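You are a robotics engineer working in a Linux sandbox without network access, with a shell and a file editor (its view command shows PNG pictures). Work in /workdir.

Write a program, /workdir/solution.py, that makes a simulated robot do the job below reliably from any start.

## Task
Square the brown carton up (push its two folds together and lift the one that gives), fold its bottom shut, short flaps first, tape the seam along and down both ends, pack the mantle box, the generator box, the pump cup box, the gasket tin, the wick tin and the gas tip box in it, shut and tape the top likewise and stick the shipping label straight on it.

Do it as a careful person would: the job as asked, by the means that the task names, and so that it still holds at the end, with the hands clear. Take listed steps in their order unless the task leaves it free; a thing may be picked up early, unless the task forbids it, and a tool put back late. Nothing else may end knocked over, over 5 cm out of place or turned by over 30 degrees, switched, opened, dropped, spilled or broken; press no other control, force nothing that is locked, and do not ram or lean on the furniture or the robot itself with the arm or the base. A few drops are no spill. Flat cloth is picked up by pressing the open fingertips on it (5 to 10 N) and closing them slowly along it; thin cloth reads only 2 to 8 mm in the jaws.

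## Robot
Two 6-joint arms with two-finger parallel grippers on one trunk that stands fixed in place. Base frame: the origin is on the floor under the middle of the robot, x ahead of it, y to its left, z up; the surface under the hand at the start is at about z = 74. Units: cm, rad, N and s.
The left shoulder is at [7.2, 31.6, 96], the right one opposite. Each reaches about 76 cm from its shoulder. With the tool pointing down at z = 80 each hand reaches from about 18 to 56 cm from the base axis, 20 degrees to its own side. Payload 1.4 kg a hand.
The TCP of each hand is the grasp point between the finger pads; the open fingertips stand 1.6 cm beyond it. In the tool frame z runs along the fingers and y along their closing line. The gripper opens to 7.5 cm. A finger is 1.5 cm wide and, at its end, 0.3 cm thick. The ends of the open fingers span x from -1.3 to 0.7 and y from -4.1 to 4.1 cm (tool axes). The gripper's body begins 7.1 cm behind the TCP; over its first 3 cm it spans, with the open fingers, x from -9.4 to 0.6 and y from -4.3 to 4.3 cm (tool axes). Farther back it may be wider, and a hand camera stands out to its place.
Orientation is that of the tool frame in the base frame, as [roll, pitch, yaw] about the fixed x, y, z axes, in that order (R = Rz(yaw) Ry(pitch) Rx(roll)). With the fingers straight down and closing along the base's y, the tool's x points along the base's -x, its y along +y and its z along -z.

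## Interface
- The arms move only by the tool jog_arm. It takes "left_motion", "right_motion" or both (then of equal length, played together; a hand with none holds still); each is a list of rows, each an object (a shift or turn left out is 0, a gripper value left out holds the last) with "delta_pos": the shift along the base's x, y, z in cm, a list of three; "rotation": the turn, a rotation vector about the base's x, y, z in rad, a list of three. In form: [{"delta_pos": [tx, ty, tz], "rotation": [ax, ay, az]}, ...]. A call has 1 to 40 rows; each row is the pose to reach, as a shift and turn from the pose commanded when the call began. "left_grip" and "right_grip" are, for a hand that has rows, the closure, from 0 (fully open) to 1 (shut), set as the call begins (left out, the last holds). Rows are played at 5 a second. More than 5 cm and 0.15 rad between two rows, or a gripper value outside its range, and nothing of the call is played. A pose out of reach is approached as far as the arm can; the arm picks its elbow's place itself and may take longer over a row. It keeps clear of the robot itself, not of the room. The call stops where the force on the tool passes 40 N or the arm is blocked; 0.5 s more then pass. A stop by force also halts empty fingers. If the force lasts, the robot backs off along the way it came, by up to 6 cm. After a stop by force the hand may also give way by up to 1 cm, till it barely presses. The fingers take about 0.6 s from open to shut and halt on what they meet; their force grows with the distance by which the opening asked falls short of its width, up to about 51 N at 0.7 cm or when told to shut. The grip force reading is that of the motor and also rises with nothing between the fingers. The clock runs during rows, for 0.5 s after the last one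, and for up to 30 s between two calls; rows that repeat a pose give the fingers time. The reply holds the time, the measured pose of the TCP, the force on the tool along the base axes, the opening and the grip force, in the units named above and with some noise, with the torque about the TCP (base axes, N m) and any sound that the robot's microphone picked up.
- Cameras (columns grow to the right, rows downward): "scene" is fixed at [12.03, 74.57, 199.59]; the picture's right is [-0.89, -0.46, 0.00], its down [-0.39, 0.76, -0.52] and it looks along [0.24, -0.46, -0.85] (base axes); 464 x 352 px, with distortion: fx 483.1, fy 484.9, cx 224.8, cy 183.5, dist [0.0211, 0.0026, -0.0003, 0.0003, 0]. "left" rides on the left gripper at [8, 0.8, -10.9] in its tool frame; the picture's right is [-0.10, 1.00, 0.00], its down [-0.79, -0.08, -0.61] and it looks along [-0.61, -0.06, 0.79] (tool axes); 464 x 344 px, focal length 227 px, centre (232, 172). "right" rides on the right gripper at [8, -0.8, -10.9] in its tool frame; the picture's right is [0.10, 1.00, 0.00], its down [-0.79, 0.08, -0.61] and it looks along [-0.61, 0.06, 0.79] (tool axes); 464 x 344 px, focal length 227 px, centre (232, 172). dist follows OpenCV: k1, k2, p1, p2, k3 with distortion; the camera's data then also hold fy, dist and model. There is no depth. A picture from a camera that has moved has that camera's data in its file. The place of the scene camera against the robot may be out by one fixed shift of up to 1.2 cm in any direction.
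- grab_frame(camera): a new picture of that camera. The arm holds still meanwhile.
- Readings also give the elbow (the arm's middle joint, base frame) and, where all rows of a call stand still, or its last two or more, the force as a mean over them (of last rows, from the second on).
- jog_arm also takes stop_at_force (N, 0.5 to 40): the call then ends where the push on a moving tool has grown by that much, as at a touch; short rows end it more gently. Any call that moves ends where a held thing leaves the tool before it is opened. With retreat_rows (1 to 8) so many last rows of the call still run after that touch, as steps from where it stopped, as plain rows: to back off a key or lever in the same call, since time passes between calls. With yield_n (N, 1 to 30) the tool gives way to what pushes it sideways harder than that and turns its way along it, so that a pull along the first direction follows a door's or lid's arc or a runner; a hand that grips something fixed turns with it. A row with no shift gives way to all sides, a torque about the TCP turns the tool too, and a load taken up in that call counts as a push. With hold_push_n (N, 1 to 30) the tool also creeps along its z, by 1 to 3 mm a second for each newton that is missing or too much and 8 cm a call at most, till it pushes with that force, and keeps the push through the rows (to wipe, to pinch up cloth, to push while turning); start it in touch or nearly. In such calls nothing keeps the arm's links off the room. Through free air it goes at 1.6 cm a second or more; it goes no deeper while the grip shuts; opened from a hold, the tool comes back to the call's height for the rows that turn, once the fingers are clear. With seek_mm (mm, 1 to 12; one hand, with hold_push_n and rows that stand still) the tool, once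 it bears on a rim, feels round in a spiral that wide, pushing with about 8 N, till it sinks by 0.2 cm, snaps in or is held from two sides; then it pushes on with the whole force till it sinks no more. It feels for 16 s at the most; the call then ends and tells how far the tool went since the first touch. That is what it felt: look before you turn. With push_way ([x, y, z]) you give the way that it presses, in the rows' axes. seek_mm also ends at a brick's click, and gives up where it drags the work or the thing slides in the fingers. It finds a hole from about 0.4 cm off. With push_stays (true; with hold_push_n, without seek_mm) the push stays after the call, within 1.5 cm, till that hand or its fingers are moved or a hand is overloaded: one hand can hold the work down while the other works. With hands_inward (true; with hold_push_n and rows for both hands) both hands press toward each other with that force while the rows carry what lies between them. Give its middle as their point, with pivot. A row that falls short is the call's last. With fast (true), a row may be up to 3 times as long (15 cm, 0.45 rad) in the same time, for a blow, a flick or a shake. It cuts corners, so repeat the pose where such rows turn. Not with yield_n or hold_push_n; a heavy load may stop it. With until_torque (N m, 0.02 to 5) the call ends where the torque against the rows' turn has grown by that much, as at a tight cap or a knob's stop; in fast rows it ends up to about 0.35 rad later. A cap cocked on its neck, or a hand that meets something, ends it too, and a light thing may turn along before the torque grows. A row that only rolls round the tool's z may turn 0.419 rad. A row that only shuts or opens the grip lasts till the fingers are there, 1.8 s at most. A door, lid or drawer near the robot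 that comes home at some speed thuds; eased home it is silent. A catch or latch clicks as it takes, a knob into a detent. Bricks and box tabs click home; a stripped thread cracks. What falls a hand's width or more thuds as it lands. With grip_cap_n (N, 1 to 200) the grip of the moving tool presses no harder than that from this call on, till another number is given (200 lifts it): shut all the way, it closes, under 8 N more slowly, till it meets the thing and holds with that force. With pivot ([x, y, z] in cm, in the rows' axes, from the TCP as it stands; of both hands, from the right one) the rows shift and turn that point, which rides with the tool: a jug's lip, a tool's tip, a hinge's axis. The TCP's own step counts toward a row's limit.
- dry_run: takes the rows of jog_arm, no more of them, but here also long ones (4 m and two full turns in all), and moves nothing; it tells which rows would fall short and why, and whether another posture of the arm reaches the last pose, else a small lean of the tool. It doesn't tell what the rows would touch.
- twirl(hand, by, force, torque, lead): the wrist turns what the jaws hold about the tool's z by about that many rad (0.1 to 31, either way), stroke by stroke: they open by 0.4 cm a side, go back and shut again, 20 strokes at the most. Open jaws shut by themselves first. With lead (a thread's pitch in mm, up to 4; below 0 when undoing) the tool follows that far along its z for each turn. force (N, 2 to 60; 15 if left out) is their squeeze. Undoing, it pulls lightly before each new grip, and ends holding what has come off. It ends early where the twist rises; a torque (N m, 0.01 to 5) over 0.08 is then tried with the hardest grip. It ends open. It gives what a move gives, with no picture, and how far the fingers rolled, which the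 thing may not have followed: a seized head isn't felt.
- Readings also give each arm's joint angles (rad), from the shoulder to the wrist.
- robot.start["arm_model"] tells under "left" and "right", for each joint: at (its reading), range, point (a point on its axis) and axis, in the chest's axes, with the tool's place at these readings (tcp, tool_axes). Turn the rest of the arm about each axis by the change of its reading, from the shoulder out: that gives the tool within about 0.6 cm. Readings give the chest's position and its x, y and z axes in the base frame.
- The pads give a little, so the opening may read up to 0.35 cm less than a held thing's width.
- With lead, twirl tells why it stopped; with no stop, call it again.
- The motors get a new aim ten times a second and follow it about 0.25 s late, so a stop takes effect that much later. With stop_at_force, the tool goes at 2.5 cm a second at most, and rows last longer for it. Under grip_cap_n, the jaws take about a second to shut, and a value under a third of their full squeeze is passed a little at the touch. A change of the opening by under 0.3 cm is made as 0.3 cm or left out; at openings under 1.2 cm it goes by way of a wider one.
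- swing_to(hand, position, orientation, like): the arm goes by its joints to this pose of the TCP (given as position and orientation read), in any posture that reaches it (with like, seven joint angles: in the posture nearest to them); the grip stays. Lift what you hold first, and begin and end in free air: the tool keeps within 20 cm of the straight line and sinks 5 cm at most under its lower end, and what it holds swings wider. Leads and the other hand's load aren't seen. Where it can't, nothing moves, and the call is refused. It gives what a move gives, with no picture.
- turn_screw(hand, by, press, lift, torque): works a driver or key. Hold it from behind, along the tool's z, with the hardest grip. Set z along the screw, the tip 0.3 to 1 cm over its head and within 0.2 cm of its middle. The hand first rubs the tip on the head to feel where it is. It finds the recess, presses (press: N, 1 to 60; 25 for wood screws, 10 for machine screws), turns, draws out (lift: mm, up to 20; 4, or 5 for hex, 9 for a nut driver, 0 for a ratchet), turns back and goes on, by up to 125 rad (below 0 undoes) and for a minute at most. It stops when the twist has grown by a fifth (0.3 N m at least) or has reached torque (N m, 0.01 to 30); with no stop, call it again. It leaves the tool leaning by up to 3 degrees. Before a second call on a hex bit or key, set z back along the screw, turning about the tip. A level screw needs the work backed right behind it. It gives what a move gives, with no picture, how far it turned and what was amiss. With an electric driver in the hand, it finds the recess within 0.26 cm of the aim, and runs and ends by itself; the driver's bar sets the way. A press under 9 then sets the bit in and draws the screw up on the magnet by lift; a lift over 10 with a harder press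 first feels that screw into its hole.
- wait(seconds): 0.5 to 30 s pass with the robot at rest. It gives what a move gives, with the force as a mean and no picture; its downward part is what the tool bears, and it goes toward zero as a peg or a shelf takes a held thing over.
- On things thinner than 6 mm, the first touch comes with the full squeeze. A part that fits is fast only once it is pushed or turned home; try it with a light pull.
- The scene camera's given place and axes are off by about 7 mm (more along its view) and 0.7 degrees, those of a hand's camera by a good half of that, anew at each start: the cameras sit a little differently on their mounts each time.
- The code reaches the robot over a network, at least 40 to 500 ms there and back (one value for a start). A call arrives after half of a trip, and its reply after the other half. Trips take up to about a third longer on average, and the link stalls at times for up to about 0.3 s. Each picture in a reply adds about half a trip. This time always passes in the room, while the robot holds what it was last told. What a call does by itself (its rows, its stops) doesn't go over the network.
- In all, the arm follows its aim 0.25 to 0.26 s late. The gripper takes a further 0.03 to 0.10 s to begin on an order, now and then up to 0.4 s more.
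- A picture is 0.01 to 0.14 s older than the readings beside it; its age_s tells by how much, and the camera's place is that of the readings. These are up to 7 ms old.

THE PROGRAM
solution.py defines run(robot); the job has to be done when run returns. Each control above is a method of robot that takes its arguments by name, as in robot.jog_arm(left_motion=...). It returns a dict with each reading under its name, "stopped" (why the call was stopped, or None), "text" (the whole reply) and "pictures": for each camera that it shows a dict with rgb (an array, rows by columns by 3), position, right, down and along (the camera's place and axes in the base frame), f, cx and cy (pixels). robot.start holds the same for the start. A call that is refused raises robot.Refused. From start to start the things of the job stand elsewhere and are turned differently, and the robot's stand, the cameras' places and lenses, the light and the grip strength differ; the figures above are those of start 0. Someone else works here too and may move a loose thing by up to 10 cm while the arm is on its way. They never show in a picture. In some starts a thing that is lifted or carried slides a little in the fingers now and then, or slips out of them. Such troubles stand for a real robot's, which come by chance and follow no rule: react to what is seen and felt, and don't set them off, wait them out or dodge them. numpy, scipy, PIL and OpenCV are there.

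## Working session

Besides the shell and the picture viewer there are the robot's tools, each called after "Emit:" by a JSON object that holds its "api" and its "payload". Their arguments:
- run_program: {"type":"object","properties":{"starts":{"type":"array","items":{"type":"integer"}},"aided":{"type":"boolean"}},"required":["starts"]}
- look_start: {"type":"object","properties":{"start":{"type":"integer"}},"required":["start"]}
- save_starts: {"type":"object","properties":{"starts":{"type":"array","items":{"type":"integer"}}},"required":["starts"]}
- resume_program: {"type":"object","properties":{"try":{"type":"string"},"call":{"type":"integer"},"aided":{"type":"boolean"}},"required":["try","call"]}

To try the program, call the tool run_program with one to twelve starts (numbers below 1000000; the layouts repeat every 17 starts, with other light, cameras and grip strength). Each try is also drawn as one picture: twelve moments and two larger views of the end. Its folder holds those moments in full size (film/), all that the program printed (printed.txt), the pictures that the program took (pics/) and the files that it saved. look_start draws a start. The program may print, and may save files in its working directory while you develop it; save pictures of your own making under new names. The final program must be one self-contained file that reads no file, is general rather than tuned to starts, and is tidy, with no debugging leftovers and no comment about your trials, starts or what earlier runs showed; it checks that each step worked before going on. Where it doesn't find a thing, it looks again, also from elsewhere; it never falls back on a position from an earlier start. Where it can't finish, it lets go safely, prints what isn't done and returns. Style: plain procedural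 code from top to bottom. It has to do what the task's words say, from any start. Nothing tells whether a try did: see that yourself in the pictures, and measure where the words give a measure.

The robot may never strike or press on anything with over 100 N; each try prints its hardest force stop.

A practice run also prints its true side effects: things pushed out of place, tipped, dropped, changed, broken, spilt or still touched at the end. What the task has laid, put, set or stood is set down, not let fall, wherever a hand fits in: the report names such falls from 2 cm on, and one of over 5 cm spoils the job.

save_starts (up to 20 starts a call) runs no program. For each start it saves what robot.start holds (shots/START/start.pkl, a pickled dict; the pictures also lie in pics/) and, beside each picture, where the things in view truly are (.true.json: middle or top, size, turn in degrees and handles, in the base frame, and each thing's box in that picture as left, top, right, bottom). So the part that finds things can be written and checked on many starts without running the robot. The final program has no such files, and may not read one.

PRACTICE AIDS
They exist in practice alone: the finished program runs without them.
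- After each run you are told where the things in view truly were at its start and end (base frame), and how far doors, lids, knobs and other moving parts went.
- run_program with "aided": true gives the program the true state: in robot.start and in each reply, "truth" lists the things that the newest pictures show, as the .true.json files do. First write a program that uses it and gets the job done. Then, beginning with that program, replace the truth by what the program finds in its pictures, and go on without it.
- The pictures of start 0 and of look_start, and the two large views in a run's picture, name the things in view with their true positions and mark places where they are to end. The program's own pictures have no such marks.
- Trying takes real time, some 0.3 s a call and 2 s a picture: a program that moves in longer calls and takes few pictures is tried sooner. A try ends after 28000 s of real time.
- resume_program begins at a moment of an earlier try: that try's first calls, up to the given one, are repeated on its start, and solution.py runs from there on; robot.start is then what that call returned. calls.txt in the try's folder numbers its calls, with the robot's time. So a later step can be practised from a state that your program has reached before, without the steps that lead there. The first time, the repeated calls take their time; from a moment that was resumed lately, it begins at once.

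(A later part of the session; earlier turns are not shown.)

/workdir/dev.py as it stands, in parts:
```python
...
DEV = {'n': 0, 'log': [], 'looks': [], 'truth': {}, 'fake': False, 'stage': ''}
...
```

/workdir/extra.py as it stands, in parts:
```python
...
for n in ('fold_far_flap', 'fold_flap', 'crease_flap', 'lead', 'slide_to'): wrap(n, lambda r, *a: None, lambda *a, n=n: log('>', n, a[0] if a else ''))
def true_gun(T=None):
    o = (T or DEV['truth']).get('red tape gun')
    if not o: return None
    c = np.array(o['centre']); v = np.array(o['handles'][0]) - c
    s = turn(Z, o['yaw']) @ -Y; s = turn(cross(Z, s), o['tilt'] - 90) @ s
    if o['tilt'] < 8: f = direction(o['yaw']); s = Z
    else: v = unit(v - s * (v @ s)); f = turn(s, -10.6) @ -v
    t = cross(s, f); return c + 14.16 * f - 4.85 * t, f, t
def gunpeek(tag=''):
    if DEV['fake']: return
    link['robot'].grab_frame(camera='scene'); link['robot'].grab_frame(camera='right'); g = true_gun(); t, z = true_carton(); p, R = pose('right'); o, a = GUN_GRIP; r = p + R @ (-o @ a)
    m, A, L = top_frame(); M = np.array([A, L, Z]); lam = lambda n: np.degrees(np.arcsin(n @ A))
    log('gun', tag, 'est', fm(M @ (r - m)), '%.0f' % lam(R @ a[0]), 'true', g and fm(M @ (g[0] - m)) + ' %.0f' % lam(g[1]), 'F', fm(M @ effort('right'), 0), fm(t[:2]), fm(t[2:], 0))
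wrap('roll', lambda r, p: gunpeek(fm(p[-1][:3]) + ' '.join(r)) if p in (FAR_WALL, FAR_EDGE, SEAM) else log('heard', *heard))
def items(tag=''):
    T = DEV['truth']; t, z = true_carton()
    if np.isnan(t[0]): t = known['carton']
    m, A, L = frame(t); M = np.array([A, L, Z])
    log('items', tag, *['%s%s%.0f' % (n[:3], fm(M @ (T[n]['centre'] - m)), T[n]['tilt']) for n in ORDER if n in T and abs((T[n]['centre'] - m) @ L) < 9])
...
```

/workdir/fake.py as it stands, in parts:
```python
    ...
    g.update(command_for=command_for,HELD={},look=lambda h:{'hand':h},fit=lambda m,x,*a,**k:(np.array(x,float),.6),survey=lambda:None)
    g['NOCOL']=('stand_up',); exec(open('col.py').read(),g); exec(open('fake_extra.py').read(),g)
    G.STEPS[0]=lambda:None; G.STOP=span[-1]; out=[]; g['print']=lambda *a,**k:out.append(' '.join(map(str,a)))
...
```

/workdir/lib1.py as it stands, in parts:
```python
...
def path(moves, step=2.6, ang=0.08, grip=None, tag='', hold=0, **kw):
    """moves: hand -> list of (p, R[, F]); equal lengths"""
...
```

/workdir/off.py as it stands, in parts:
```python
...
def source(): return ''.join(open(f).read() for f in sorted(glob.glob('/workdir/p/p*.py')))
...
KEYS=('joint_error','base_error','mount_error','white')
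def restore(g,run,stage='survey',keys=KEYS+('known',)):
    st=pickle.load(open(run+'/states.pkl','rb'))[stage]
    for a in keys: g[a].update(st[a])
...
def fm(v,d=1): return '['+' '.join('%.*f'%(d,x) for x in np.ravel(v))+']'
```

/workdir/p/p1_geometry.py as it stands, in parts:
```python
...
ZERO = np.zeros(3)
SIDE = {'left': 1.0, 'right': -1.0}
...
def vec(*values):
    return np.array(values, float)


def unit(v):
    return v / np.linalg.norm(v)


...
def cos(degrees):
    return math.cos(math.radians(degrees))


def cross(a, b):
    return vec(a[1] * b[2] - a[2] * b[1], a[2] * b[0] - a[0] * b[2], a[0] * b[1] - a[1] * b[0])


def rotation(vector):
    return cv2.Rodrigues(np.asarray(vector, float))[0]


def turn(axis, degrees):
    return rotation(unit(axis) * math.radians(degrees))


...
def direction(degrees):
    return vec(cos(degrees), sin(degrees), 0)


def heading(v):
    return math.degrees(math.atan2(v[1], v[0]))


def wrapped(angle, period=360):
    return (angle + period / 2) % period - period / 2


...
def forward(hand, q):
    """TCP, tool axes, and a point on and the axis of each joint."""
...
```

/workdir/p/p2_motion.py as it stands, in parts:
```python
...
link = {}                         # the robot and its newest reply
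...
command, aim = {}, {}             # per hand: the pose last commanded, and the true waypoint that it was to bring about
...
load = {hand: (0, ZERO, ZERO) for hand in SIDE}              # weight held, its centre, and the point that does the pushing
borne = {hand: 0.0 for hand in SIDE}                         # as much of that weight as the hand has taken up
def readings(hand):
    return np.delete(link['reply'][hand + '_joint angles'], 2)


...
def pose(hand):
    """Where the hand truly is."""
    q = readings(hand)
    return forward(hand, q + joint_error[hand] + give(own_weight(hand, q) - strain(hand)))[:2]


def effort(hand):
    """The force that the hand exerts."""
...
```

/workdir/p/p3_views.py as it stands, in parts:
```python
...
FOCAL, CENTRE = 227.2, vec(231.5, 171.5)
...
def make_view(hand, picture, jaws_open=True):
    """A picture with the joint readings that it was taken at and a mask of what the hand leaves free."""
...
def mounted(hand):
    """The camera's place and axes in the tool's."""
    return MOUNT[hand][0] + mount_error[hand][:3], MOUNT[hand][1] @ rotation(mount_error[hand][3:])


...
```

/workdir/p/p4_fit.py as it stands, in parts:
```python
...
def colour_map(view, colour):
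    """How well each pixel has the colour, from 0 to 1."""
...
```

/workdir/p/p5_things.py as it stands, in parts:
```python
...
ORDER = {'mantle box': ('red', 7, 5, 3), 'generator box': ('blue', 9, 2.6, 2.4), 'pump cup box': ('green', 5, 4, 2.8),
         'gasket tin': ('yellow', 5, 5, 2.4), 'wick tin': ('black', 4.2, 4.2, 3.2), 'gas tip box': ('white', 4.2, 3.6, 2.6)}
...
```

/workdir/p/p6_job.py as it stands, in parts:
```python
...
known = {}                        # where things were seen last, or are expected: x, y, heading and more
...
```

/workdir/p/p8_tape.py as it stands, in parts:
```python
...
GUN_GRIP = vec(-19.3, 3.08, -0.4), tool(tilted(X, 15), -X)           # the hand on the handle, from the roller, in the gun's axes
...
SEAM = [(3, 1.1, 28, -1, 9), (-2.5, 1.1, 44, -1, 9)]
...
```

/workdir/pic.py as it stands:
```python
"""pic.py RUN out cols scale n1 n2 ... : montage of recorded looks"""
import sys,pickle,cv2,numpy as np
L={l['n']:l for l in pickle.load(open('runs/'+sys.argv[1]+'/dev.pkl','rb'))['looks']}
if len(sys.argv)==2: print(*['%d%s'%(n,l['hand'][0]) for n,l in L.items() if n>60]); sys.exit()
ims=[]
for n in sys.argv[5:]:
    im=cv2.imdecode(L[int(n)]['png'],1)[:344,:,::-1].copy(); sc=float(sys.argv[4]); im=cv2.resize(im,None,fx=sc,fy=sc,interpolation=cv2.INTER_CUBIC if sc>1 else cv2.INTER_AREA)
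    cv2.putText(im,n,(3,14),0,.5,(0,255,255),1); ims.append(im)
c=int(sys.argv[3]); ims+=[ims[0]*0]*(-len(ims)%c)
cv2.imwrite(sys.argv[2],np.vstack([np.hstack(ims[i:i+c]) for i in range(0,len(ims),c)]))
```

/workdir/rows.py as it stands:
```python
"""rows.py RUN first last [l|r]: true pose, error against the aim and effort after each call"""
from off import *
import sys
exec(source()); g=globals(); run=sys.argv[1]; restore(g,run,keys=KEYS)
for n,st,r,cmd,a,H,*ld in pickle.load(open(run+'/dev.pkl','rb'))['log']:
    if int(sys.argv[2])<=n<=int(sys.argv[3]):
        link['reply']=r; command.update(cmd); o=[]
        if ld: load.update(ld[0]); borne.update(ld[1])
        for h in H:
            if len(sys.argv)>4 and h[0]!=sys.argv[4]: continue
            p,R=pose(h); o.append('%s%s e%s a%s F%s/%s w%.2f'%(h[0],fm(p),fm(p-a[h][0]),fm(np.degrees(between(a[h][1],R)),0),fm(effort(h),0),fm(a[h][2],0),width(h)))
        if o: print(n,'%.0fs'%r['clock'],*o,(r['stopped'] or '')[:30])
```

```bash
cd /workdir; cp v/extra_base.py extra.py; python3 - <<'P'
s=open('extra.py').read()
a=s.index('def true_gun'); b=s.index('def gunpeek')
s=s[:a]+'''def true_gun(T=None):
    from scipy.optimize import least_squares
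    o = (T or DEV['truth']).get('red tape gun')
    if not o: return None
    c = np.array(o['centre']); v = np.array(o['handles'][0]) - c
    if o['tilt'] < 8: G = turn(Z, o['yaw'])
    else:
        f0 = turn(-Y, -10.6) @ -unit(v); f0 = unit(f0 - (f0 @ direction(100)) * direction(100)); s0 = -direction(100); G0 = np.array([f0, cross(s0, f0), s0]).T
        def res(r):
            G = rotation(r) @ G0
            return np.r_[(G @ vec(-9.3, -1.78, 0) - v) / 0.04, (G[:, 0] @ direction(o['yaw'] + 90)) / (0.005 * np.linalg.norm(G[:2, 0]) + 1e-4), (G[2, 2] - cos(o['tilt'])) / 0.005]
        G = rotation(least_squares(res, ZERO).x) @ G0
    return c + 14.16 * G[:, 0] - 4.85 * G[:, 1], G[:, 0], G[:, 1]
'''+s[b:]
s=s.replace("' %.0f' % lam(g[1]), 'F'","' %.0f side %.0f skew %.0f/%.0f' % (lam(g[1]), np.degrees(np.arcsin(g[1] @ L)), wrapped(heading(cross(g[2], g[1])) - heading(L)), wrapped(heading(-R @ a[2]) - heading(L))), 'F'")
open('extra.py','w').write(s)
P
cp extra.py v/extra_base.py; cat > an19.py <<'P'
from off import *
import sys
exec(source()); g=globals(); exec(open('extra.py').read().split('def true_gun')[1].split('def gunpeek')[0].join(['def true_gun','']))
for run in sys.argv[1:]:
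    if not os.path.exists(run+'/dev.pkl'): continue
    try: restore(g,run,list(pickle.load(open(run+'/states.pkl','rb')))[0],keys=KEYS)
    except Exception: continue
    D=pickle.load(open(run+'/dev.pkl','rb')); log=D['log']
    for l in D['looks']:
        if l['hand']=='scene' and l['stage'].startswith(('tape_seam','lay_tape')) and 'red tape gun' in l['truth']:
            n,st,r,cmd,a,H,*ld=[x for x in log if x[0]<l['n']][-1]
            if not ld: continue
            link['reply']=r; command.update(cmd); load.update(ld[0]); borne.update(ld[1]); p,R=pose('right')
            c,f,t=true_gun(l['truth']); G=np.array([f,t,cross(f,t)]).T; o,A=GUN_GRIP
            T=l['truth']; w=T.get('brown carton') or [v for k,v in T.items() if k.endswith('wall')][0]
            yaw=wrapped(T['brown carton']['yaw'],180) if 'brown carton' in T else 11; ah,le=direction(yaw),direction(yaw+90)
            E=R@A.T; d=lambda G:fm(np.degrees([np.arcsin(G[:,0]@ah),np.arcsin(G[:,0]@le),np.arcsin(G[:,2]@ah)]),0)
            if E[:,0]@ah<.2: print(run[5:],l['n'],'lam,side,skew est',d(E),'true',d(G),'grip',fm(G.T@(p-c)),'F',fm(effort('right'),0),'heard' if 'heard' in r['text'] else '-')
P
python3 an19.py runs/12[5-9]_* runs/13[0-2]_*
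```

```text
125_start1 157 lam,side,skew est [6 -0 -6] true [8 2 -6] grip [-18.8 3.4 -0.5] F [-11 -6 -0] -
125_start12 165 lam,side,skew est [6 0 -2] true [6 2 -1] grip [-18.9 4.0 -0.7] F [-6 -2 -0] heard
125_start4 165 lam,side,skew est [5 0 -4] true [5 1 -3] grip [-19.2 3.8 -1.0] F [-5 -2 0] heard
126_start4 383 lam,side,skew est [6 1 -1] true [6 1 -2] grip [-19.2 3.8 -1.2] F [-3 -0 -1] heard
127_start0 165 lam,side,skew est [7 1 -0] true [8 1 -1] grip [-19.1 3.5 -1.0] F [-6 -1 -0] heard
127_start0 430 lam,side,skew est [5 0 -3] true [6 2 -2] grip [-18.9 3.5 -0.7] F [-6 -2 -0] heard
127_start2 165 lam,side,skew est [6 0 -4] true [7 2 -4] grip [-18.6 3.9 -0.9] F [-6 -2 0] -
127_start2 408 lam,side,skew est [6 0 -1] true [7 2 0] grip [-18.7 3.9 -0.7] F [-5 -2 0] heard
127_start3 165 lam,side,skew est [6 1 -0] true [6 1 -0] grip [-19.1 4.0 -0.8] F [-7 -3 -0] heard
127_start3 384 lam,side,skew est [6 1 -0] true [6 2 0] grip [-19.2 3.8 -1.0] F [-7 -2 -1] heard
127_start5 165 lam,side,skew est [4 1 -1] true [5 1 0] grip [-19.1 3.7 -0.8] F [-5 -2 0] heard
127_start5 400 lam,side,skew est [5 1 -0] true [6 2 -1] grip [-18.9 3.6 -0.7] F [-6 -2 -0] heard
127_start8 165 lam,side,skew est [4 1 -3] true [5 0 -4] grip [-18.8 3.5 -0.8] F [-6 -2 -1] heard
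127_start8 384 lam,side,skew est [5 1 -3] true [5 1 -1] grip [-19.1 3.5 -0.8] F [-5 -1 -1] heard
127_start9 165 lam,side,skew est [4 1 -3] true [5 1 -3] grip [-19.0 3.5 -0.8] F [-5 -3 0] -
132_start1 157 lam,side,skew est [6 1 -1] true [7 7 0] grip [-18.7 3.4 -0.0] F [-7 -3 -0] -
132_start1 162 lam,side,skew est [5 0 -1] true [6 6 -0] grip [-18.7 3.4 -0.1] F [-6 -2 0] -
132_start1 167 lam,side,skew est [5 -0 -2] true [5 6 -1] grip [-18.7 3.4 -0.1] F [-6 -2 0] -
132_start3 165 lam,side,skew est [4 1 -1] true [5 2 -1] grip [-19.7 4.1 -0.9] F [-6 -2 -2] heard
132_start6 165 lam,side,skew est [4 1 0] true [6 2 -2] grip [-18.9 3.6 -0.6] F [-5 -1 -1] heard
132_start6 419 lam,side,skew est [4 1 -0] true [6 2 -0] grip [-19.3 3.5 -0.8] F [-6 -2 0] heard
132_start8 165 lam,side,skew est [4 1 -2] true [4 1 -3] grip [-19.0 3.5 -0.8] F [-5 -2 -0] heard
132_start8 376 lam,side,skew est [4 1 -3] true [5 2 -3] grip [-19.1 3.5 -1.2] F [-8 -4 -1] heard
```

```bash
cd /workdir; python3 - <<'P'
s=open('an19.py').read()
s=s[:s.index("            if E[:,0]@ah<.2")]+'''            if E[:,0]@ah<.2:
                W={k[13:]:v for k,v in T.items() if k.startswith('brown carton')}
                cc=np.array(W['']['centre'])-7.67*le if '' in W else np.full(3,np.nan)
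                nxt=[('heard' in x[2]['text'])*1 for x in log if n<=x[0]<=n+4]
                print(run[5:],l['n'],'true',d(G),'roller',fm(np.array([ah,le,Z])@(c-cc)),'tilt',W.get('',{}).get('tilt'),'walls',[(k[0],v.get('now')) for k,v in W.items() if k.endswith('wall')],'F',fm(np.array([ah,le,Z])@effort('right'),0),nxt)
'''
open('an19.py','w').write(s)
P
python3 an19.py runs/12[5-9]_* runs/13[0-2]_*
```

```text
125_start1 157 true [8 2 -6] roller [12.7 1.5 1.5] tilt 90 walls [('b', 89.7), ('r', 90.3)] F [-11 -3 -0] [0, 1]
125_start12 165 true [6 2 -1] roller [12.6 1.4 1.2] tilt 90 walls [('b', 89.4), ('r', 90.6)] F [-6 -1 -0] [1, 1]
125_start4 165 true [5 1 -3] roller [12.6 0.7 0.7] tilt 90 walls [('b', 90.4), ('r', 89.6)] F [-5 -1 0] [1, 1]
126_start4 383 true [6 1 -2] roller [12.7 0.1 1.4] tilt 90 walls [('b', 90.5), ('l', 89.5)] F [-3 0 -1] [1, 1]
127_start0 165 true [8 1 -1] roller [12.8 0.5 1.1] tilt 90 walls [('r', 90.7), ('b', 89.3), ('l', 90.7)] F [-6 -0 -0] [1, 1]
127_start0 430 true [6 2 -2] roller [12.7 0.4 0.8] tilt 90 walls [('b', 89.7), ('l', 90.3)] F [-7 -1 -0] [1, 1]
127_start2 165 true [7 2 -4] roller [13.0 1.6 0.7] tilt 90 walls [('b', 88.8), ('r', 91.2)] F [-6 -1 0] [0, 1]
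127_start2 408 true [7 2 0] roller [12.5 1.2 1.5] tilt 90 walls [('b', 88.8), ('l', 91.2)] F [-5 -1 0] [1, 1]
127_start3 165 true [6 1 -0] roller [12.7 1.3 0.5] tilt 90 walls [('b', 90.4), ('r', 89.6)] F [-7 -2 -0] [1, 1]
127_start3 384 true [6 2 0] roller [12.8 0.6 0.4] tilt 90 walls [('b', 90.4), ('l', 89.6)] F [-8 -1 -1] [1, 1]
127_start5 165 true [5 1 0] roller [12.8 0.7 -0.1] tilt 90 walls [('b', 89.2), ('r', 90.8)] F [-6 -1 0] [1, 1]
127_start5 400 true [6 2 -1] roller [12.6 0.7 1.2] tilt 90 walls [('b', 89.3), ('l', 90.7)] F [-6 -1 -0] [1, 1]
127_start8 165 true [5 0 -4] roller [12.7 0.9 1.0] tilt 90 walls [('b', 89.8), ('r', 90.2)] F [-6 -1 -1] [1, 1]
127_start8 384 true [5 1 -1] roller [12.7 0.3 1.6] tilt 90 walls [('b', 89.8), ('l', 90.2)] F [-5 -0 -1] [1, 1]
127_start9 165 true [5 1 -3] roller [12.9 1.8 1.0] tilt 90 walls [('b', 89.5), ('r', 90.5)] F [-6 -2 0] [0, 1]
132_start1 157 true [7 7 0] roller [12.8 3.3 1.2] tilt 90 walls [('b', 90.0), ('r', 90.0)] F [-8 -1 -0] [0, 0, 0]
132_start1 162 true [6 6 -0] roller [12.7 3.0 1.1] tilt 90 walls [('b', 90.1), ('r', 89.9)] F [-6 -1 0] [0, 0, 0]
132_start1 167 true [5 6 -1] roller [12.6 2.7 0.7] tilt 90 walls [('b', 90.2), ('r', 89.8)] F [-6 -1 0] [0, 0, 0]
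132_start3 165 true [5 2 -1] roller [12.7 1.2 -0.3] tilt 90 walls [('b', 90.3), ('r', 89.7)] F [-6 -0 -2] [1, 1, 1]
132_start6 165 true [6 2 -2] roller [12.9 1.3 0.8] tilt 90 walls [('b', 89.2), ('r', 90.8), ('l', 90.8)] F [-5 0 -1] [1, 1, 1]
132_start6 419 true [6 2 -0] roller [12.8 0.7 0.0] tilt 90 walls [('b', 89.6), ('l', 90.4)] F [-7 -1 0] [1, 1, 1]
132_start8 165 true [4 1 -3] roller [12.8 1.3 0.5] tilt 90 walls [('b', 89.5), ('r', 90.5)] F [-6 -1 -0] [1, 1, 1]
132_start8 376 true [5 2 -3] roller [12.6 0.1 -0.0] tilt 90 walls [('b', 89.5), ('l', 90.5)] F [-9 -2 -1] [1, 1, 1]
```

```bash
cd /workdir
python3 - <<'P'
s=open('an19.py').read()
s=s[:s.index("            if E[:,0]@ah<.2")]+'''            if 'brown carton' in T:
                cc=np.array(T['brown carton']['centre'])-7.67*le; M=np.array([ah,le,Z]); a=M@(c-cc); e=M@(p+R@(-o@A)-cc); w=M@(a0['right'][0]+a0['right'][1]@(-o@A)-cc)
                print(('\\n'+run[5:]+st[-1] if a[0]>12 else ' |'),'%.0f: aim %.1f est %.1f true %.1f side %.0f'%(a[0],w[1],e[1],a[1],np.degrees(np.arcsin(G[:,0]@le))),end='')
'''
s=s.replace("n,st,r,cmd,a,H","n,st,r,cmd,a0,H")
open('an20.py','w').write(s)
P
python3 an20.py runs/12[5-9]_* runs/13[0-2]_*; echo; cat p/p4_fit.py | sed -n 1,110p; grep -n "GUN" p/p5_things.py
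```

```text
125_start1e 13: aim 0.5 est 0.8 true 1.5 side 2 | 8: aim 0.6 est 0.7 true 1.4 side 1 | -3: aim 0.6 est 0.5 true 1.4 side 1 | -19: aim 1.1 est 1.5 true 2.3 side 3
125_start12e 13: aim 0.8 est 1.3 true 1.4 side 2 | 8: aim 0.9 est 1.1 true 1.3 side 1 | -3: aim 0.6 est 0.8 true 1.0 side 2 | -18: aim 1.8 est 2.0 true 2.5 side 1
125_start4e 13: aim 0.7 est 1.1 true 0.7 side 1 | 8: aim 0.6 est 0.9 true 0.7 side 1 | -3: aim 0.4 est 0.5 true 0.4 side 1 | -18: aim 1.7 est 2.1 true 2.3 side 1
126_start42 13: aim 0.3 est 0.8 true 0.1 side 1 | 9: aim 0.3 est 0.6 true -0.0 side 0 | -2: aim 0.3 est 0.6 true -0.1 side 0 | -18: aim 0.8 est 1.1 true 0.8 side 0
127_start0e 13: aim 0.5 est 0.9 true 0.5 side 1 | 8: aim 0.6 est 1.0 true 0.7 side 0 | -3: aim 0.7 est 1.0 true 0.4 side -1 | -18: aim 2.0 est 2.3 true 2.1 side -0
127_start02 13: aim -0.1 est 0.3 true 0.4 side 2 | 8: aim -0.1 est 0.4 true 0.2 side 1 | -3: aim -0.1 est 0.3 true 0.3 side 1 | -19: aim 0.4 est 0.6 true 0.9 side 1
127_start2e 13: aim 1.3 est 1.5 true 1.6 side 2 | 8: aim 1.3 est 0.8 true 1.0 side 0 | -3: aim 0.9 est 1.0 true 1.4 side 2 | -18: aim 1.2 est 1.8 true 2.3 side 2
127_start22 13: aim 0.6 est 1.0 true 1.2 side 2 | 8: aim 0.6 est 0.5 true 0.7 side -0 | -3: aim 0.5 est 0.5 true 0.8 side 1 | -19: aim 1.3 est 1.4 true 1.7 side 0
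127_start3e 13: aim 1.1 est 1.7 true 1.3 side 1 | 8: aim 1.0 est 1.4 true 0.9 side 0 | -3: aim 0.7 est 1.1 true 0.8 side 2 | -19: aim 1.8 est 2.2 true 2.5 side 1
127_start32 13: aim 0.2 est 1.0 true 0.6 side 2 | 9: aim 0.2 est 0.9 true 0.5 side 2 | -3: aim 0.3 est 0.9 true 0.3 side 1 | -18: aim 1.0 est 1.1 true 1.1 side 3
127_start5e 13: aim 0.7 est 1.2 true 0.7 side 1 | 8: aim 0.8 est 1.2 true 0.5 side 0 | -3: aim 0.7 est 1.0 true 0.3 side 1 | -19: aim 2.1 est 2.5 true 2.1 side 0
127_start52 13: aim 0.1 est 0.8 true 0.7 side 2 | 8: aim 0.1 est 0.6 true 0.3 side 1 | -3: aim 0.3 est 0.6 true 0.2 side 1 | -19: aim 1.3 est 1.5 true 1.5 side 1
127_start8e 13: aim 1.1 est 1.4 true 0.9 side 0 | 8: aim 1.0 est 1.1 true 0.6 side 0 | -3: aim 0.7 est 0.9 true 0.2 side 1 | -19: aim 1.3 est 1.8 true 1.3 side 1
127_start82 13: aim 0.2 est 0.8 true 0.3 side 1 | 9: aim 0.2 est 0.6 true 0.1 side -0 | -3: aim 0.3 est 0.6 true 0.1 side 0 | -13: aim 0.5 est 0.1 true -0.2 side 2
127_start9e 13: aim 1.5 est 2.0 true 1.8 side 1 | 9: aim 1.4 est 2.1 true 1.9 side 3 | -3: aim 0.8 est 1.0 true 0.8 side 4 | -19: aim 1.9 est 2.4 true 2.5 side 2
132_start1m 13: aim 0.5 est 0.9 true 3.3 side 7
132_start1m 13: aim 0.6 est 0.8 true 3.0 side 6
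132_start1m 13: aim 0.4 est 0.6 true 2.7 side 6
132_start3m 13: aim 0.7 est 1.4 true 1.2 side 2 | 9: aim 0.8 est 1.5 true 1.4 side 3 | -2: aim 0.6 est 1.0 true 0.8 side 2
132_start6m 13: aim 0.5 est 1.1 true 1.3 side 2 | 9: aim 0.6 est 0.9 true 0.8 side 1 | -3: aim 0.3 est 0.5 true 0.6 side 1
132_start62 13: aim -0.2 est 0.5 true 0.7 side 2 | 8: aim -0.1 est 0.6 true 0.5 side 2 | -3: aim -0.0 est 0.5 true 0.6 side 2
132_start8m 13: aim 1.1 est 1.6 true 1.3 side 1 | 8: aim 1.0 est 1.0 true 0.4 side -0 | -3: aim 0.7 est 1.0 true 0.3 side 1
132_start82 13: aim -0.1 est 0.7 true 0.1 side 2 | 9: aim 0.0 est 0.6 true -0.2 side 1 | -3: aim 0.3 est 0.7 true -0.1 side 0


# ---------------------------------------------------------------- finding things

HUES = {'tan': (57, 24, 0.16), 'red': (5, 24, 0.25), 'blue': (-125, 45, 0.13), 'green': (135, 35, 0.14),
        'yellow': (81, 11, 0.55), 'orange': (58, 18, 0.75)}          # hue, its tolerance, least saturation


def ramp(values, middle, span):
    return np.clip((values - middle) / span + 0.5, 0, 1)


def tones(view):
    return np.log(cv2.GaussianBlur(view['rgb'].astype(np.float32), (0, 0), 0.7) + 8)


def balance(views):
    """Take each camera's colour cast from the greys that fill most of its pictures."""
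    for hand in SIDE:
        chroma = -np.diff(np.vstack([tones(view)[view['free'] > 0][::11] for view in views if view['hand'] == hand]))
        for radius in (0.25, 0.15, 0.1, 0.08, 0.08):
            white[hand] = np.median(chroma[np.linalg.norm(chroma - white[hand], axis=1) < radius], axis=0)


def colour_map(view, colour):
    """How well each pixel has the colour, from 0 to 1."""
    if view.get('map for') != colour:
        tone = tones(view)
        a, b = np.moveaxis(-np.diff(tone) - white[view['hand']].astype(np.float32), 2, 0)
        saturation = np.hypot(a, b)
        if colour in HUES:
            hue, tolerance, least = HUES[colour]
            off = np.abs(wrapped(np.degrees(np.arctan2(b, a)) - hue))
            likeness = ramp(saturation, least, 0.6 * least) * ramp(-off, -tolerance, 0.6 * tolerance)
        else:
            wood = tone[..., 1][colour_map(view, 'tan') * view['free'] > 0.5]
            light = tone[..., 1] - (np.percentile(wood, 65) if len(wood) > 500 else np.median(tone[..., 1]))
            shade = {'white': ramp(light, 0.22, 0.15), 'black': ramp(-light, 0.4, 0.3), 'plain': 1}[colour]
            likeness = ramp(-saturation, -0.16, 0.1) * shade
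        view['map'], view['map for'] = likeness, colour
    return view['map']


def edge_maps(view, colour, blur):
    """The slope of the colour's map, and the strength of any edges by twice their direction."""
    if 'edges' not in view:
        tone = tones(view)
        planes = np.dstack([tone.mean(2), -1.5 * np.diff(tone)])
        dx, dy = (cv2.Sobel(planes, -1, i, 1 - i, scale=1 / 8) for i in (1, 0))
        doubled = np.dstack([(dx * dx - dy * dy).sum(2), 2 * (dx * dy).sum(2)])
        size = np.linalg.norm(doubled, axis=2, keepdims=True) ** 0.5
        view['edges'] = doubled / (size + 0.01) / (size + 0.07)
    if view.get('maps for') != (colour, blur):
        slopes = [cv2.Sobel(colour_map(view, colour), -1, i, 1 - i, scale=1 / 8) for i in (1, 0)]
        maps = np.dstack(slopes + [0.35 * view['edges']]) * view['free'][..., None]
        view['maps'], view['maps for'] = cv2.GaussianBlur(maps, (0, 0), blur) * np.float32(2.5 * math.hypot(blur, 1)), (colour, blur)
    return view['maps']


def covered(rays, corners, faces, before=np.inf):
    """Which rays meet one of the faces before so many of their lengths; all as seen from the camera."""
    hidden = np.zeros(len(rays), bool)
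    for face in faces:
        v = corners[face]
        sides = np.cross(v, np.roll(v, -1, 0))
        normal = sides.sum(0)
        depth = normal @ v[0]
        hidden |= (rays @ sides.T * depth > 0).all(1) & (abs(depth) < before * np.abs(rays @ normal) + 1e-9)
    return hidden


def spots_along(corners, edges, count):
    """About so many points on the edges: for each its two corners, and how far it lies from the first to the second."""
    lengths = [np.linalg.norm(corners[i] - corners[j]) for i, j in edges]
    spots = [(i, j, (k + 0.5) / n) for (i, j), length in zip(edges, lengths)
             for n in [math.ceil(count * length / sum(lengths))] for k in range(n)]
    return [np.array(column) for column in zip(*spots)]


def support(shapes, faces, spots, views, colour, blur):
    """How well the views bear out the edges of each of some like shapes, which is about 1 at best."""
    first, second, part = spots
    along = shapes[:, second] - shapes[:, first]
    points = shapes[:, first] + along * part[:, None]
    scores, count = np.zeros(len(shapes)), len(part) / 8
    for view in views:
        place = view['camera'][0]
        rays, corners = points[0] - place, shapes[0] - place
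        seen = (sample(view['free'], project(view['camera'], points[:1]))[0] > 0) & ~covered(rays, corners, faces, 0.985)
        if seen.sum() < 5:
            continue
        across = np.cross(along[0, seen], rays[seen])
        across *= 0.008 * np.linalg.norm(rays[seen], axis=1, keepdims=True) / np.linalg.norm(across, axis=1, keepdims=True)
        inward = 1.0 * covered(rays[seen] + across, corners, faces) - covered(rays[seen] - across, corners, faces)
        pixels = project(view['camera'], points[:, seen])
        tangent = project(view['camera'], points[:, seen] + 0.01 * along[:, seen]) - pixels
        dx, dy = np.moveaxis(tangent / (np.linalg.norm(tangent, axis=2, keepdims=True) + 1e-9), 2, 0)
        maps = np.moveaxis(sample(edge_maps(view, colour, blur), pixels), 2, 0)
        scores += (inward * (maps[0] * dy - maps[1] * dx) + maps[2] * (dy * dy - dx * dx) - 2 * maps[3] * dx * dy).sum(1) / 2
        count += seen.sum()
    return scores / count


def fit(model, x, spread, views, colour, rounds=16):
    """Fit a model, which maps parameters to corners and faces, to the views. Gives the parameters and their support."""
    x, scatter, random = np.array(x, float), np.diag(np.square(spread)), np.random.default_rng(0)
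    prior = x.copy()
    corners, faces = model(x)
    spots = spots_along(corners, sorted({tuple(sorted(pair)) for face in faces for pair in zip(face, face[1:] + face[:1])}), 220)
    for blur in np.repeat([5, 3, 1.7, 0.8], rounds // 4):
8:FEEDER_TOP, GUN_MIDDLE = 82.7, 78.1
11:GUN = joined(prism(rectangle(12.6, 2.15) + vec(-22.85, 3.08, 0), 76.7, 79.5), prism(circle(7.3) + vec(-10.5, 5.86, 0), 80.45, 80.45))
42:    guess = likeliest(overhead(views, 'red', 80), GUN, range(-60, 61, 6), allowed)
43:    return fit(placed(GUN), guess[:3], [0.8, 0.8, 3], views, 'red')
```

```bash
cd /workdir; python3 - <<'P'
s=open('an20.py').read()
s=s[:s.index("            if 'brown carton' in T:")]+'''            k=[k for k in D['looks'] if k['n']==l['n']+1][0]; view=make_view('right',dict(k['cam'],rgb=cv2.imdecode(k['png'],1)),True)
            red=colour_map(view,'red'); rows=np.arange(4,150,3); L=[]
            for y in rows:
                band=red[y-1:y+2].mean(0); mid=235+int(20*(150-y)/150); 
                lo=mid-np.argmax(band[mid::-1]<.5); hi=mid+np.argmax(band[mid:]<.5)
                L.append((lo+(.5-band[lo])/(band[lo+1]-band[lo]+1e-9),hi-(.5-band[hi])/(band[hi-1]-band[hi]+1e-9)))
            L=np.array(L); lines=[cv2.fitLine(np.c_[e,rows].astype(np.float32),cv2.DIST_WELSCH,0,.01,.01).ravel() for e in L.T]
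            N=[cross(np.r_[(ln[2:]-CENTRE)/FOCAL,1],np.r_[ln[:2],0]) for ln in lines]; dd=unit(cross(*N)); dd*=np.sign(dd[1])
            place,axes=mounted('right'); dg=A@(axes@dd)
            # where the handle's middle line passes the grip
            n1,n2=[unit(A@axes@x) for x in N]; n1*=np.sign(n1[1]); n2*=np.sign(n2[1]); cam=A@place
            half=np.degrees(np.arccos(n1@n2))/2
            tru=(E.T@G[:,0])
            print(run[5:],l['n'],'seen t,s',fm(np.degrees(dg[1:])),'true',fm(np.degrees(tru[1:])),'half %.2f'%half,'roller in hand true',fm(E.T@(c-p)+o))
'''
open('an21.py','w').write(s)
P
python3 an21.py runs/127_start[0239] runs/132_* | awk 'NR%2==1 || /start1 /'
```

```text
127_start0 165 seen t,s [0.6 -2.3] true [1.0 -0.5] half 9.51 roller in hand true [-0.2 -0.1 0.4]
127_start0 173 seen t,s [0.9 1.5] true [0.3 0.7] half 9.40 roller in hand true [0.3 -0.6 0.5]
127_start0 430 seen t,s [0.8 -3.4] true [1.3 -1.3] half 9.32 roller in hand true [-0.3 0.0 -0.1]
127_start0 438 seen t,s [0.9 0.7] true [1.1 -0.2] half 9.18 roller in hand true [0.2 -0.1 -0.0]
127_start2 165 seen t,s [0.7 -2.7] true [1.8 -1.7] half 9.89 roller in hand true [-0.6 -0.2 -0.0]
127_start2 173 seen t,s [0.8 0.5] true [0.9 -0.8] half 9.75 roller in hand true [-0.2 -0.5 -0.4]
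127_start2 408 seen t,s [0.8 -3.2] true [1.0 -1.5] half 9.67 roller in hand true [-0.6 -0.5 -0.1]
127_start2 416 seen t,s [0.8 1.0] true [0.7 -0.5] half 9.48 roller in hand true [-0.3 -0.5 -0.3]
127_start3 165 seen t,s [0.7 -4.0] true [0.2 -0.2] half 9.47 roller in hand true [-0.2 -0.8 0.4]
127_start3 173 seen t,s [0.8 2.0] true [-0.0 0.4] half 9.17 roller in hand true [0.1 -0.6 0.3]
127_start3 384 seen t,s [0.6 -3.2] true [0.5 -1.0] half 9.59 roller in hand true [-0.1 -0.5 0.3]
127_start3 392 seen t,s [0.6 1.0] true [-0.3 0.1] half 9.50 roller in hand true [0.2 -0.6 0.6]
127_start9 165 seen t,s [0.6 -4.6] true [0.6 -0.6] half 9.24 roller in hand true [-0.2 -0.2 0.2]
127_start9 173 seen t,s [1.1 0.4] true [0.4 0.1] half 9.03 roller in hand true [-0.0 -0.7 0.2]
132_start1 157 seen t,s [0.3 -8.3] true [1.0 -6.3] half 10.54 roller in hand true [-0.7 -0.0 -2.4]
132_start1 162 seen t,s [0.4 -8.3] true [0.6 -5.9] half 10.57 roller in hand true [-0.7 -0.1 -2.2]
132_start1 167 seen t,s [0.3 -8.6] true [0.6 -5.9] half 10.62 roller in hand true [-0.6 -0.1 -2.2]
132_start3 169 seen t,s [0.4 -4.6] true [0.3 -0.4] half 9.84 roller in hand true [0.5 -0.5 0.0]
132_start6 165 seen t,s [0.8 -3.4] true [1.7 -0.6] half 10.16 roller in hand true [-0.3 -0.0 -0.2]
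132_start6 174 seen t,s [0.9 0.9] true [1.1 0.4] half 9.95 roller in hand true [0.1 -0.5 -0.1]
132_start6 423 seen t,s [0.9 -4.5] true [1.8 -0.7] half 10.64 roller in hand true [0.5 0.0 0.0]
132_start8 165 seen t,s [0.3 -2.3] true [0.7 0.0] half 8.49 roller in hand true [-0.2 -0.2 0.3]
132_start8 174 seen t,s [0.9 1.3] true [0.5 0.8] half 8.37 roller in hand true [0.1 -0.5 0.7]
132_start8 380 seen t,s [0.8 -4.4] true [0.7 -0.1] half 9.20 roller in hand true [0.2 -0.1 0.8]
```

```bash
cd /workdir; sed -n 1,30p p/p5_things.py; cat > an22.py <<'P'
from off import *
import sys
exec(source()); g=globals()
for run in sys.argv[1:]:
    D=pickle.load(open(run+'/dev.pkl','rb')); print(run); P={}; k=0; L=[l for l in D['looks'] if l['stage']=='pack']
    for a,b in zip(L,L[1:]):
        if b['n']!=a['n']+1: continue
        T=dict(a['truth'],**b['truth']); o=T.get('brown carton')
        if not o: continue
        yaw=wrapped(o['yaw'],180); m=np.array(o['centre'])-7.67*direction(yaw+90); M=np.array([direction(yaw),direction(yaw+90),Z]); m[2]=0
        print(' ',b['n'],*['%s%s%.0f/%.0f'%(n[:4],fm(M@(T[n]['centre']-m)),wrapped(T[n]['yaw']-yaw,90)*('tin' not in n),T[n]['tilt']) for n in ORDER if n in T and abs((M@(T[n]['centre']-m))[1])<9])
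P
python3 an22.py runs/132_start[368] runs/127_start[025]
```

```text
# ---------------------------------------------------------------- the things of the job

ORDER = {'mantle box': ('red', 7, 5, 3), 'generator box': ('blue', 9, 2.6, 2.4), 'pump cup box': ('green', 5, 4, 2.8),
         'gasket tin': ('yellow', 5, 5, 2.4), 'wick tin': ('black', 4.2, 4.2, 3.2), 'gas tip box': ('white', 4.2, 3.6, 2.6)}
ORDER_BOARD, TOOL_BOARD, FLAT, LABEL = rectangle(21, 32), rectangle(35, 30), rectangle(25.1, 37), rectangle(11.4, 7.6)
FEEDER_TOP, GUN_MIDDLE = 82.7, 78.1

# The gun's red handle and hub as it lies, from its roller. The flat carton's short panel lies along its +y.
GUN = joined(prism(rectangle(12.6, 2.15) + vec(-22.85, 3.08, 0), 76.7, 79.5), prism(circle(7.3) + vec(-10.5, 5.86, 0), 80.45, 80.45))
FLAT_CARTON = joined(prism(rectangle(25.1, 21.75) - 7.625 * Y, 75.2, 75.2), prism(rectangle(24.8, 14.7) + 11.15 * Y, 74.9, 74.9))


def within(centre, radius):
    return np.linalg.norm(GRID[..., :2] - centre[:2], axis=2) < radius


def inside(outline, place, margin=0):
    """The cells of the grid that a rectangle covers, with a margin."""
    return (np.abs((GRID - vec(place[0], place[1], 0)) @ turn(Z, place[2])) <= outline.max(0) + margin).all(2)


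def least_score(name):
    return 0.13 if ORDER[name][0] == 'black' else 0.2


def fit_item(name, views, guess):
    colour, length, breadth, height = ORDER[name]
    solid = prism(circle(length) if 'tin' in name else rectangle(length, breadth), BOARD + height * (colour == 'white'), BOARD + height)
runs/132_start3
  225 mant[-1.8 2.1 76.1]-1/4
  238 mant[-1.8 2.2 76.1]-1/4 gene[-2.6 -2.6 75.9]0/4
  251 mant[1.1 2.2 77.9]0/90
  264 mant[1.1 2.2 77.9]3/90 gask[0.2 1.7 82.6]-0/0
  277 mant[-4.3 2.3 76.2]-5/0 gask[-9.6 2.4 77.2]0/90 wick[4.2 -2.3 76.3]-0/0
  300 mant[-4.2 2.3 76.2]-4/0 gask[-9.5 2.4 77.2]0/90 wick[4.3 -2.3 76.3]-0/0 gas [-0.2 -2.7 78.2]0/4
runs/132_start6
  225 mant[-2.2 2.2 76.1]-2/4
  238 mant[-2.1 2.4 76.1]-1/4 gene[-2.8 -2.4 75.9]1/4
  253 mant[-2.6 2.2 76.1]1/4 gene[-2.9 -2.5 75.9]1/4 pump[5.2 2.5 76.1]0/0
  266 mant[-2.6 2.2 76.1]1/5 gene[-2.9 -2.5 75.9]1/4 pump[5.2 2.4 76.1]0/0 gask[-0.2 2.1 78.7]-0/5
  279 mant[-2.6 2.2 76.1]1/5 gene[-2.9 -2.5 75.9]1/4 pump[5.3 2.8 76.1]-3/0 gask[-0.3 2.3 78.7]-0/5 wick[4.3 -2.2 76.3]-0/0
  292 mant[-2.6 2.2 76.1]0/5 gene[-2.9 -2.5 75.9]1/4 pump[5.3 2.8 76.1]-3/0 gask[-0.2 3.0 78.7]-0/5 wick[4.3 -2.2 76.3]-0/0 gas [-0.8 -2.3 78.2]0/4
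runs/132_start8
  225 mant[-1.8 2.1 76.1]0/4
  238 mant[-2.0 2.3 76.1]0/4 gene[-2.8 -2.4 75.9]1/4
  251 mant[-2.0 2.2 76.1]1/4 gene[-2.7 -2.5 75.9]1/4 pump[4.2 2.0 76.1]1/0
  264 mant[-2.1 2.2 76.1]1/4 gene[-2.8 -2.5 75.9]0/4 pump[4.1 2.1 76.2]1/3 gask[-0.3 2.1 78.8]-0/2
  277 mant[-2.1 2.1 76.1]0/4 gene[-2.9 -2.5 75.9]0/4 pump[4.1 2.0 76.1]1/0 gask[-0.3 2.1 78.8]-0/2 wick[3.9 -2.4 76.3]-0/0
  290 mant[-2.0 2.1 76.1]1/4 gene[-2.8 -2.4 75.9]1/4 pump[4.2 2.0 76.1]1/0 gask[1.0 4.8 78.7]0/11 wick[4.0 -2.4 76.3]-0/0 gas [-0.8 -2.9 78.2]1/4
runs/127_start0
  222 mant[-1.9 2.1 76.1]1/4
  235 mant[-1.9 2.5 76.1]2/4 gene[-4.3 -2.3 75.9]1/0
  248 mant[-4.2 2.5 76.2]0/0 gene[-4.2 -2.4 75.9]1/0 pump[5.0 2.6 76.1]0/0
  261 mant[-4.1 2.6 76.3]0/7 gene[-4.3 -2.4 75.9]1/0 pump[5.1 2.6 76.1]-1/0 gask[0.2 2.6 78.4]-0/31
  274 mant[-4.9 2.5 76.2]-2/0 gene[-4.3 -2.4 75.9]1/0 pump[5.5 2.6 76.1]0/0 gask[0.5 2.2 77.0]-0/57 wick[4.4 -2.2 76.3]-0/0
  287 mant[-4.9 2.5 76.2]-2/0 gene[-4.2 -2.4 76.0]0/5 pump[5.5 2.6 76.1]0/0 gask[0.5 2.2 77.0]-0/57 wick[4.4 -2.2 76.3]-0/0 gas [0.1 -2.4 78.1]0/5
runs/127_start2
  223 mant[-2.2 2.1 76.1]1/4
  236 mant[-2.3 2.5 76.1]2/4 gene[-4.8 -2.2 75.9]1/0
  249 mant[-2.3 2.4 76.1]1/4 gene[-4.8 -2.3 75.9]1/0 pump[4.0 2.7 76.1]-1/0
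  262 mant[-2.4 2.4 76.1]1/4 gene[-4.9 -2.3 75.9]1/0 pump[3.9 2.6 76.1]-1/0 gask[-1.0 2.3 78.7]-0/4
  284 mant[-2.4 2.4 76.1]1/4 gene[-4.9 -2.3 75.9]1/0 pump[4.0 3.1 76.1]-4/0 gask[-1.0 2.3 78.7]-0/4 wick[3.7 -1.9 76.3]-0/0
  297 mant[-2.3 2.5 76.1]1/4 gene[-4.9 -2.2 75.9]1/0 pump[4.0 3.1 76.1]-4/0 gask[-0.9 2.8 78.7]0/4 wick[2.8 -1.6 76.3]0/10 gas [-1.2 -2.1 78.7]7/7
runs/127_start5
  224 mant[-3.0 2.3 76.2]-2/5
  237 mant[-3.0 2.4 76.2]-2/5 gene[-2.7 -2.5 75.9]0/4
  250 mant[-3.0 2.4 76.2]-2/5 gene[-2.7 -2.5 75.9]0/4 pump[4.3 2.6 76.1]-1/0
  263 mant[-3.0 2.3 76.2]-2/5 gene[-2.7 -2.6 75.9]0/4 pump[3.3 3.4 76.1]0/8 gask[-0.6 2.4 78.7]0/5
  276 mant[-3.0 2.4 76.2]-2/5 gene[-2.7 -2.5 75.9]0/4 pump[3.3 3.5 76.1]-1/8 gask[-0.6 2.5 78.7]0/5 wick[4.0 -2.1 76.3]0/0
  289 mant[-2.9 2.3 76.2]-1/5 gene[-2.6 -2.6 75.9]0/4 pump[3.4 2.6 76.1]0/8 gask[-0.5 2.4 78.7]0/5 wick[4.1 -2.2 76.3]0/0 gas [-0.6 -2.4 78.2]-1/4
```

```bash
cd /workdir; python3 rows.py runs/132_start6 318 324 r; echo; python3 rows.py runs/132_start6 375 381 r | tail -3; echo;  python3 rows.py runs/132_start6 112 118 r | tail -3; for s in 3 6 8; do grep -A1 -E "crease_flap" runs/132_start$s/log.txt | grep carton | awk '{print $1,"est",$7,$8,"true",$16,$17}' | tr '\n' ';'; echo; done
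```

```text
318 825s r[32.3 -10.1 86.7] e[0.3 0.1 0.0] a[-1 -2 1] F[-1 -0 -3]/[0 0 -2] w5.21 
319 826s r[32.1 -10.0 86.6] e[0.3 0.2 -0.1] a[-0 -1 0] F[-0 0 -2]/[0 0 -2] w6.42 
320 828s r[31.9 -10.1 83.5] e[0.1 0.1 0.4] a[-0 -1 -0] F[0 -0 -4]/[0 0 -2] w6.41 
321 830s r[32.1 -10.1 83.2] e[0.3 0.1 0.1] a[-0 -2 -0] F[-1 -0 -4]/[0 0 -2] w4.41 
322 832s r[32.5 -10.1 80.7] e[0.6 0.2 0.0] a[-0 -2 -0] F[-1 -0 -4]/[0 0 -2] w4.42 
323 833s r[31.8 -10.1 80.4] e[0.3 0.1 -0.2] a[-0 -1 0] F[-1 0 -1]/[0 0 -2] w2.04 
324 834s r[32.7 -10.0 81.1] e[0.6 0.2 0.2] a[-0 -2 0] F[-1 -0 -0]/[0 0 0] w4.64 

379 936s r[32.3 -11.6 80.4] e[0.1 0.3 -0.2] a[0 -1 -0] F[-0 -0 -3]/[0 0 -2] w4.41 
380 937s r[31.9 -11.6 80.3] e[0.1 0.4 -0.3] a[0 -1 -0] F[-0 -0 -1]/[0 0 -2] w2.04 
381 938s r[32.7 -11.7 81.1] e[0.4 0.2 0.1] a[0 -2 -0] F[-1 -0 1]/[0 0 0] w4.64 

116 253s r[49.7 -8.5 88.1] e[-0.3 -0.2 0.2] a[-1 0 0] F[1 0 -3]/[0 0 -2] w4.41 
117 254s r[50.1 -8.4 87.9] e[-0.3 -0.1 -0.1] a[-0 1 0] F[0 0 -2]/[0 0 -2] w2.01 
118 256s r[49.7 -8.3 87.9] e[-0.2 0.1 -0.4] a[0 1 -0] F[0 0 1]/[0 0 0] w4.63 
109 est 65 95 true -3 67;125 est 89 94 true -3 93;339 est 65 76 true 0 66;355 est 65 76 true 0 66;371 est 65 79 true 0 66;387 est 80 80 true 0 82;412 est 80 79 true 0 81;428 est 80 79 true 0 81;444 est 79 82 true 0 81;485 est 79 78 true 0 81;501 est 79 81 true 0 81;
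109 est 63 95 true -3 66;125 est 93 95 true -3 94;331 est 64 79 true -1 66;347 est 79 80 true -1 82;363 est 82 79 true -1 84;388 est 81 84 true -1 84;
109 est 65 95 true -3 67;125 est 92 94 true -3 94;329 est 66 81 true -0 67;345 est 87 81 true -0 88;
```

```bash
cd /workdir; grep -l "leant on" runs/1[2-3]*/log.txt | while read f; do echo $f $(grep "leant on" $f); done; python3 - <<'P'
from off import *
exec(source()); g=globals(); restore(g,'runs/132_start3')
print({k:fm(v) for k,v in known.items() if k in('sheet','label','gun','table edge')})
for n,st,r,cmd,a,H,*ld in pickle.load(open('runs/132_start3/dev.pkl','rb'))['log']:
    if 161<=n<=167:
        link['reply']=r
        for h in SIDE:
            if h=='left' and n!=164: continue
            p,R,P,_=forward(h,readings(h)); print(n,'%.0fs'%r['clock'],h,fm(p),'cam',fm(p+R@vec(8,0,-10.9)),'joints',*[fm(x) for x in P[2:5]])
P
ls runs/132_start3/film
```

```text
runs/127_start3/log.txt 414 ! stopped in row 7 (right hand): the arm was blocked; the commanded pose is now the measured one the right forearm leant on something, up to 10 N 415 ! the right forearm leant on something, up to 9 N
runs/132_start3/log.txt 164 ! the right forearm leant on something, up to 11 N
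{'gun': '[52.8 -42.0 0.6]', 'label': '[39.2 -52.5 0.8 0.3]', 'sheet': '[65.6]', 'table edge': '[20.1]'}
161 386s right [35.1 -40.4 89.4] cam [24.3 -39.9 97.5] joints [9.8 -31.6 122.8] [32.3 -38.2 113.6] [34.5 -38.8 106.5]
162 395s right [50.0 -10.9 113.1] cam [45.8 -19.9 122.3] joints [27.1 -29.6 115.9] [51.7 -28.0 121.0] [52.8 -27.9 113.7]
163 397s right [50.8 -2.5 111.0] cam [49.2 -11.5 121.0] joints [30.0 -25.3 111.9] [53.6 -19.5 118.6] [55.4 -19.0 111.5]
164 402s left [37.1 -6.1 93.5] cam [24.1 -6.1 97.3] joints [14.7 16.5 118.6] [28.8 -4.2 116.2] [30.4 -6.6 109.4]
164 402s right [53.2 -1.8 106.5] cam [53.5 -10.2 117.1] joints [31.8 -24.8 108.9] [55.8 -18.9 114.2] [57.1 -18.6 106.9]
167 406s right [49.7 -2.8 110.2] cam [48.7 -11.6 120.5] joints [28.9 -25.6 113.3] [53.0 -19.7 118.1] [54.3 -19.4 110.8]
00_0s.png
01_47s.png
02_110s.png
03_162s.png
04_240s.png
05_333s.png
06_430s.png
07_597s.png
08_832s.png
09_974s.png
10_1138s.png
11_1272s.png
```

```bash
cd /workdir; python3 pic.py 132_start3 t0.png 2 1.3 165 166; python3 rows.py runs/132_start3 160 168 r
```

```text
162 395s r[50.1 -11.2 113.3] e[-1.0 -8.3 3.4] a[4 -10 -6] F[-0 -0 -1]/[0 0 0] w2.18 
163 397s r[50.9 -2.7 111.0] e[-0.3 0.1 1.1] a[2 -0 0] F[-0 0 -2]/[0 0 0] w2.18 
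164 402s r[53.4 -2.1 106.3] e[0.5 0.3 0.3] a[1 0 -0] F[-6 -2 -2]/[-6 -2 0] w2.18 
167 406s r[50.0 -3.1 110.1] e[-0.0 0.1 -0.1] a[1 0 0] F[-6 -2 -0]/[-6 -2 0] w2.18 
168 410s r[45.8 -4.2 113.2] e[-0.2 -0.0 0.6] a[2 1 0] F[2 0 -10]/[0 0 -9] w2.18 
```

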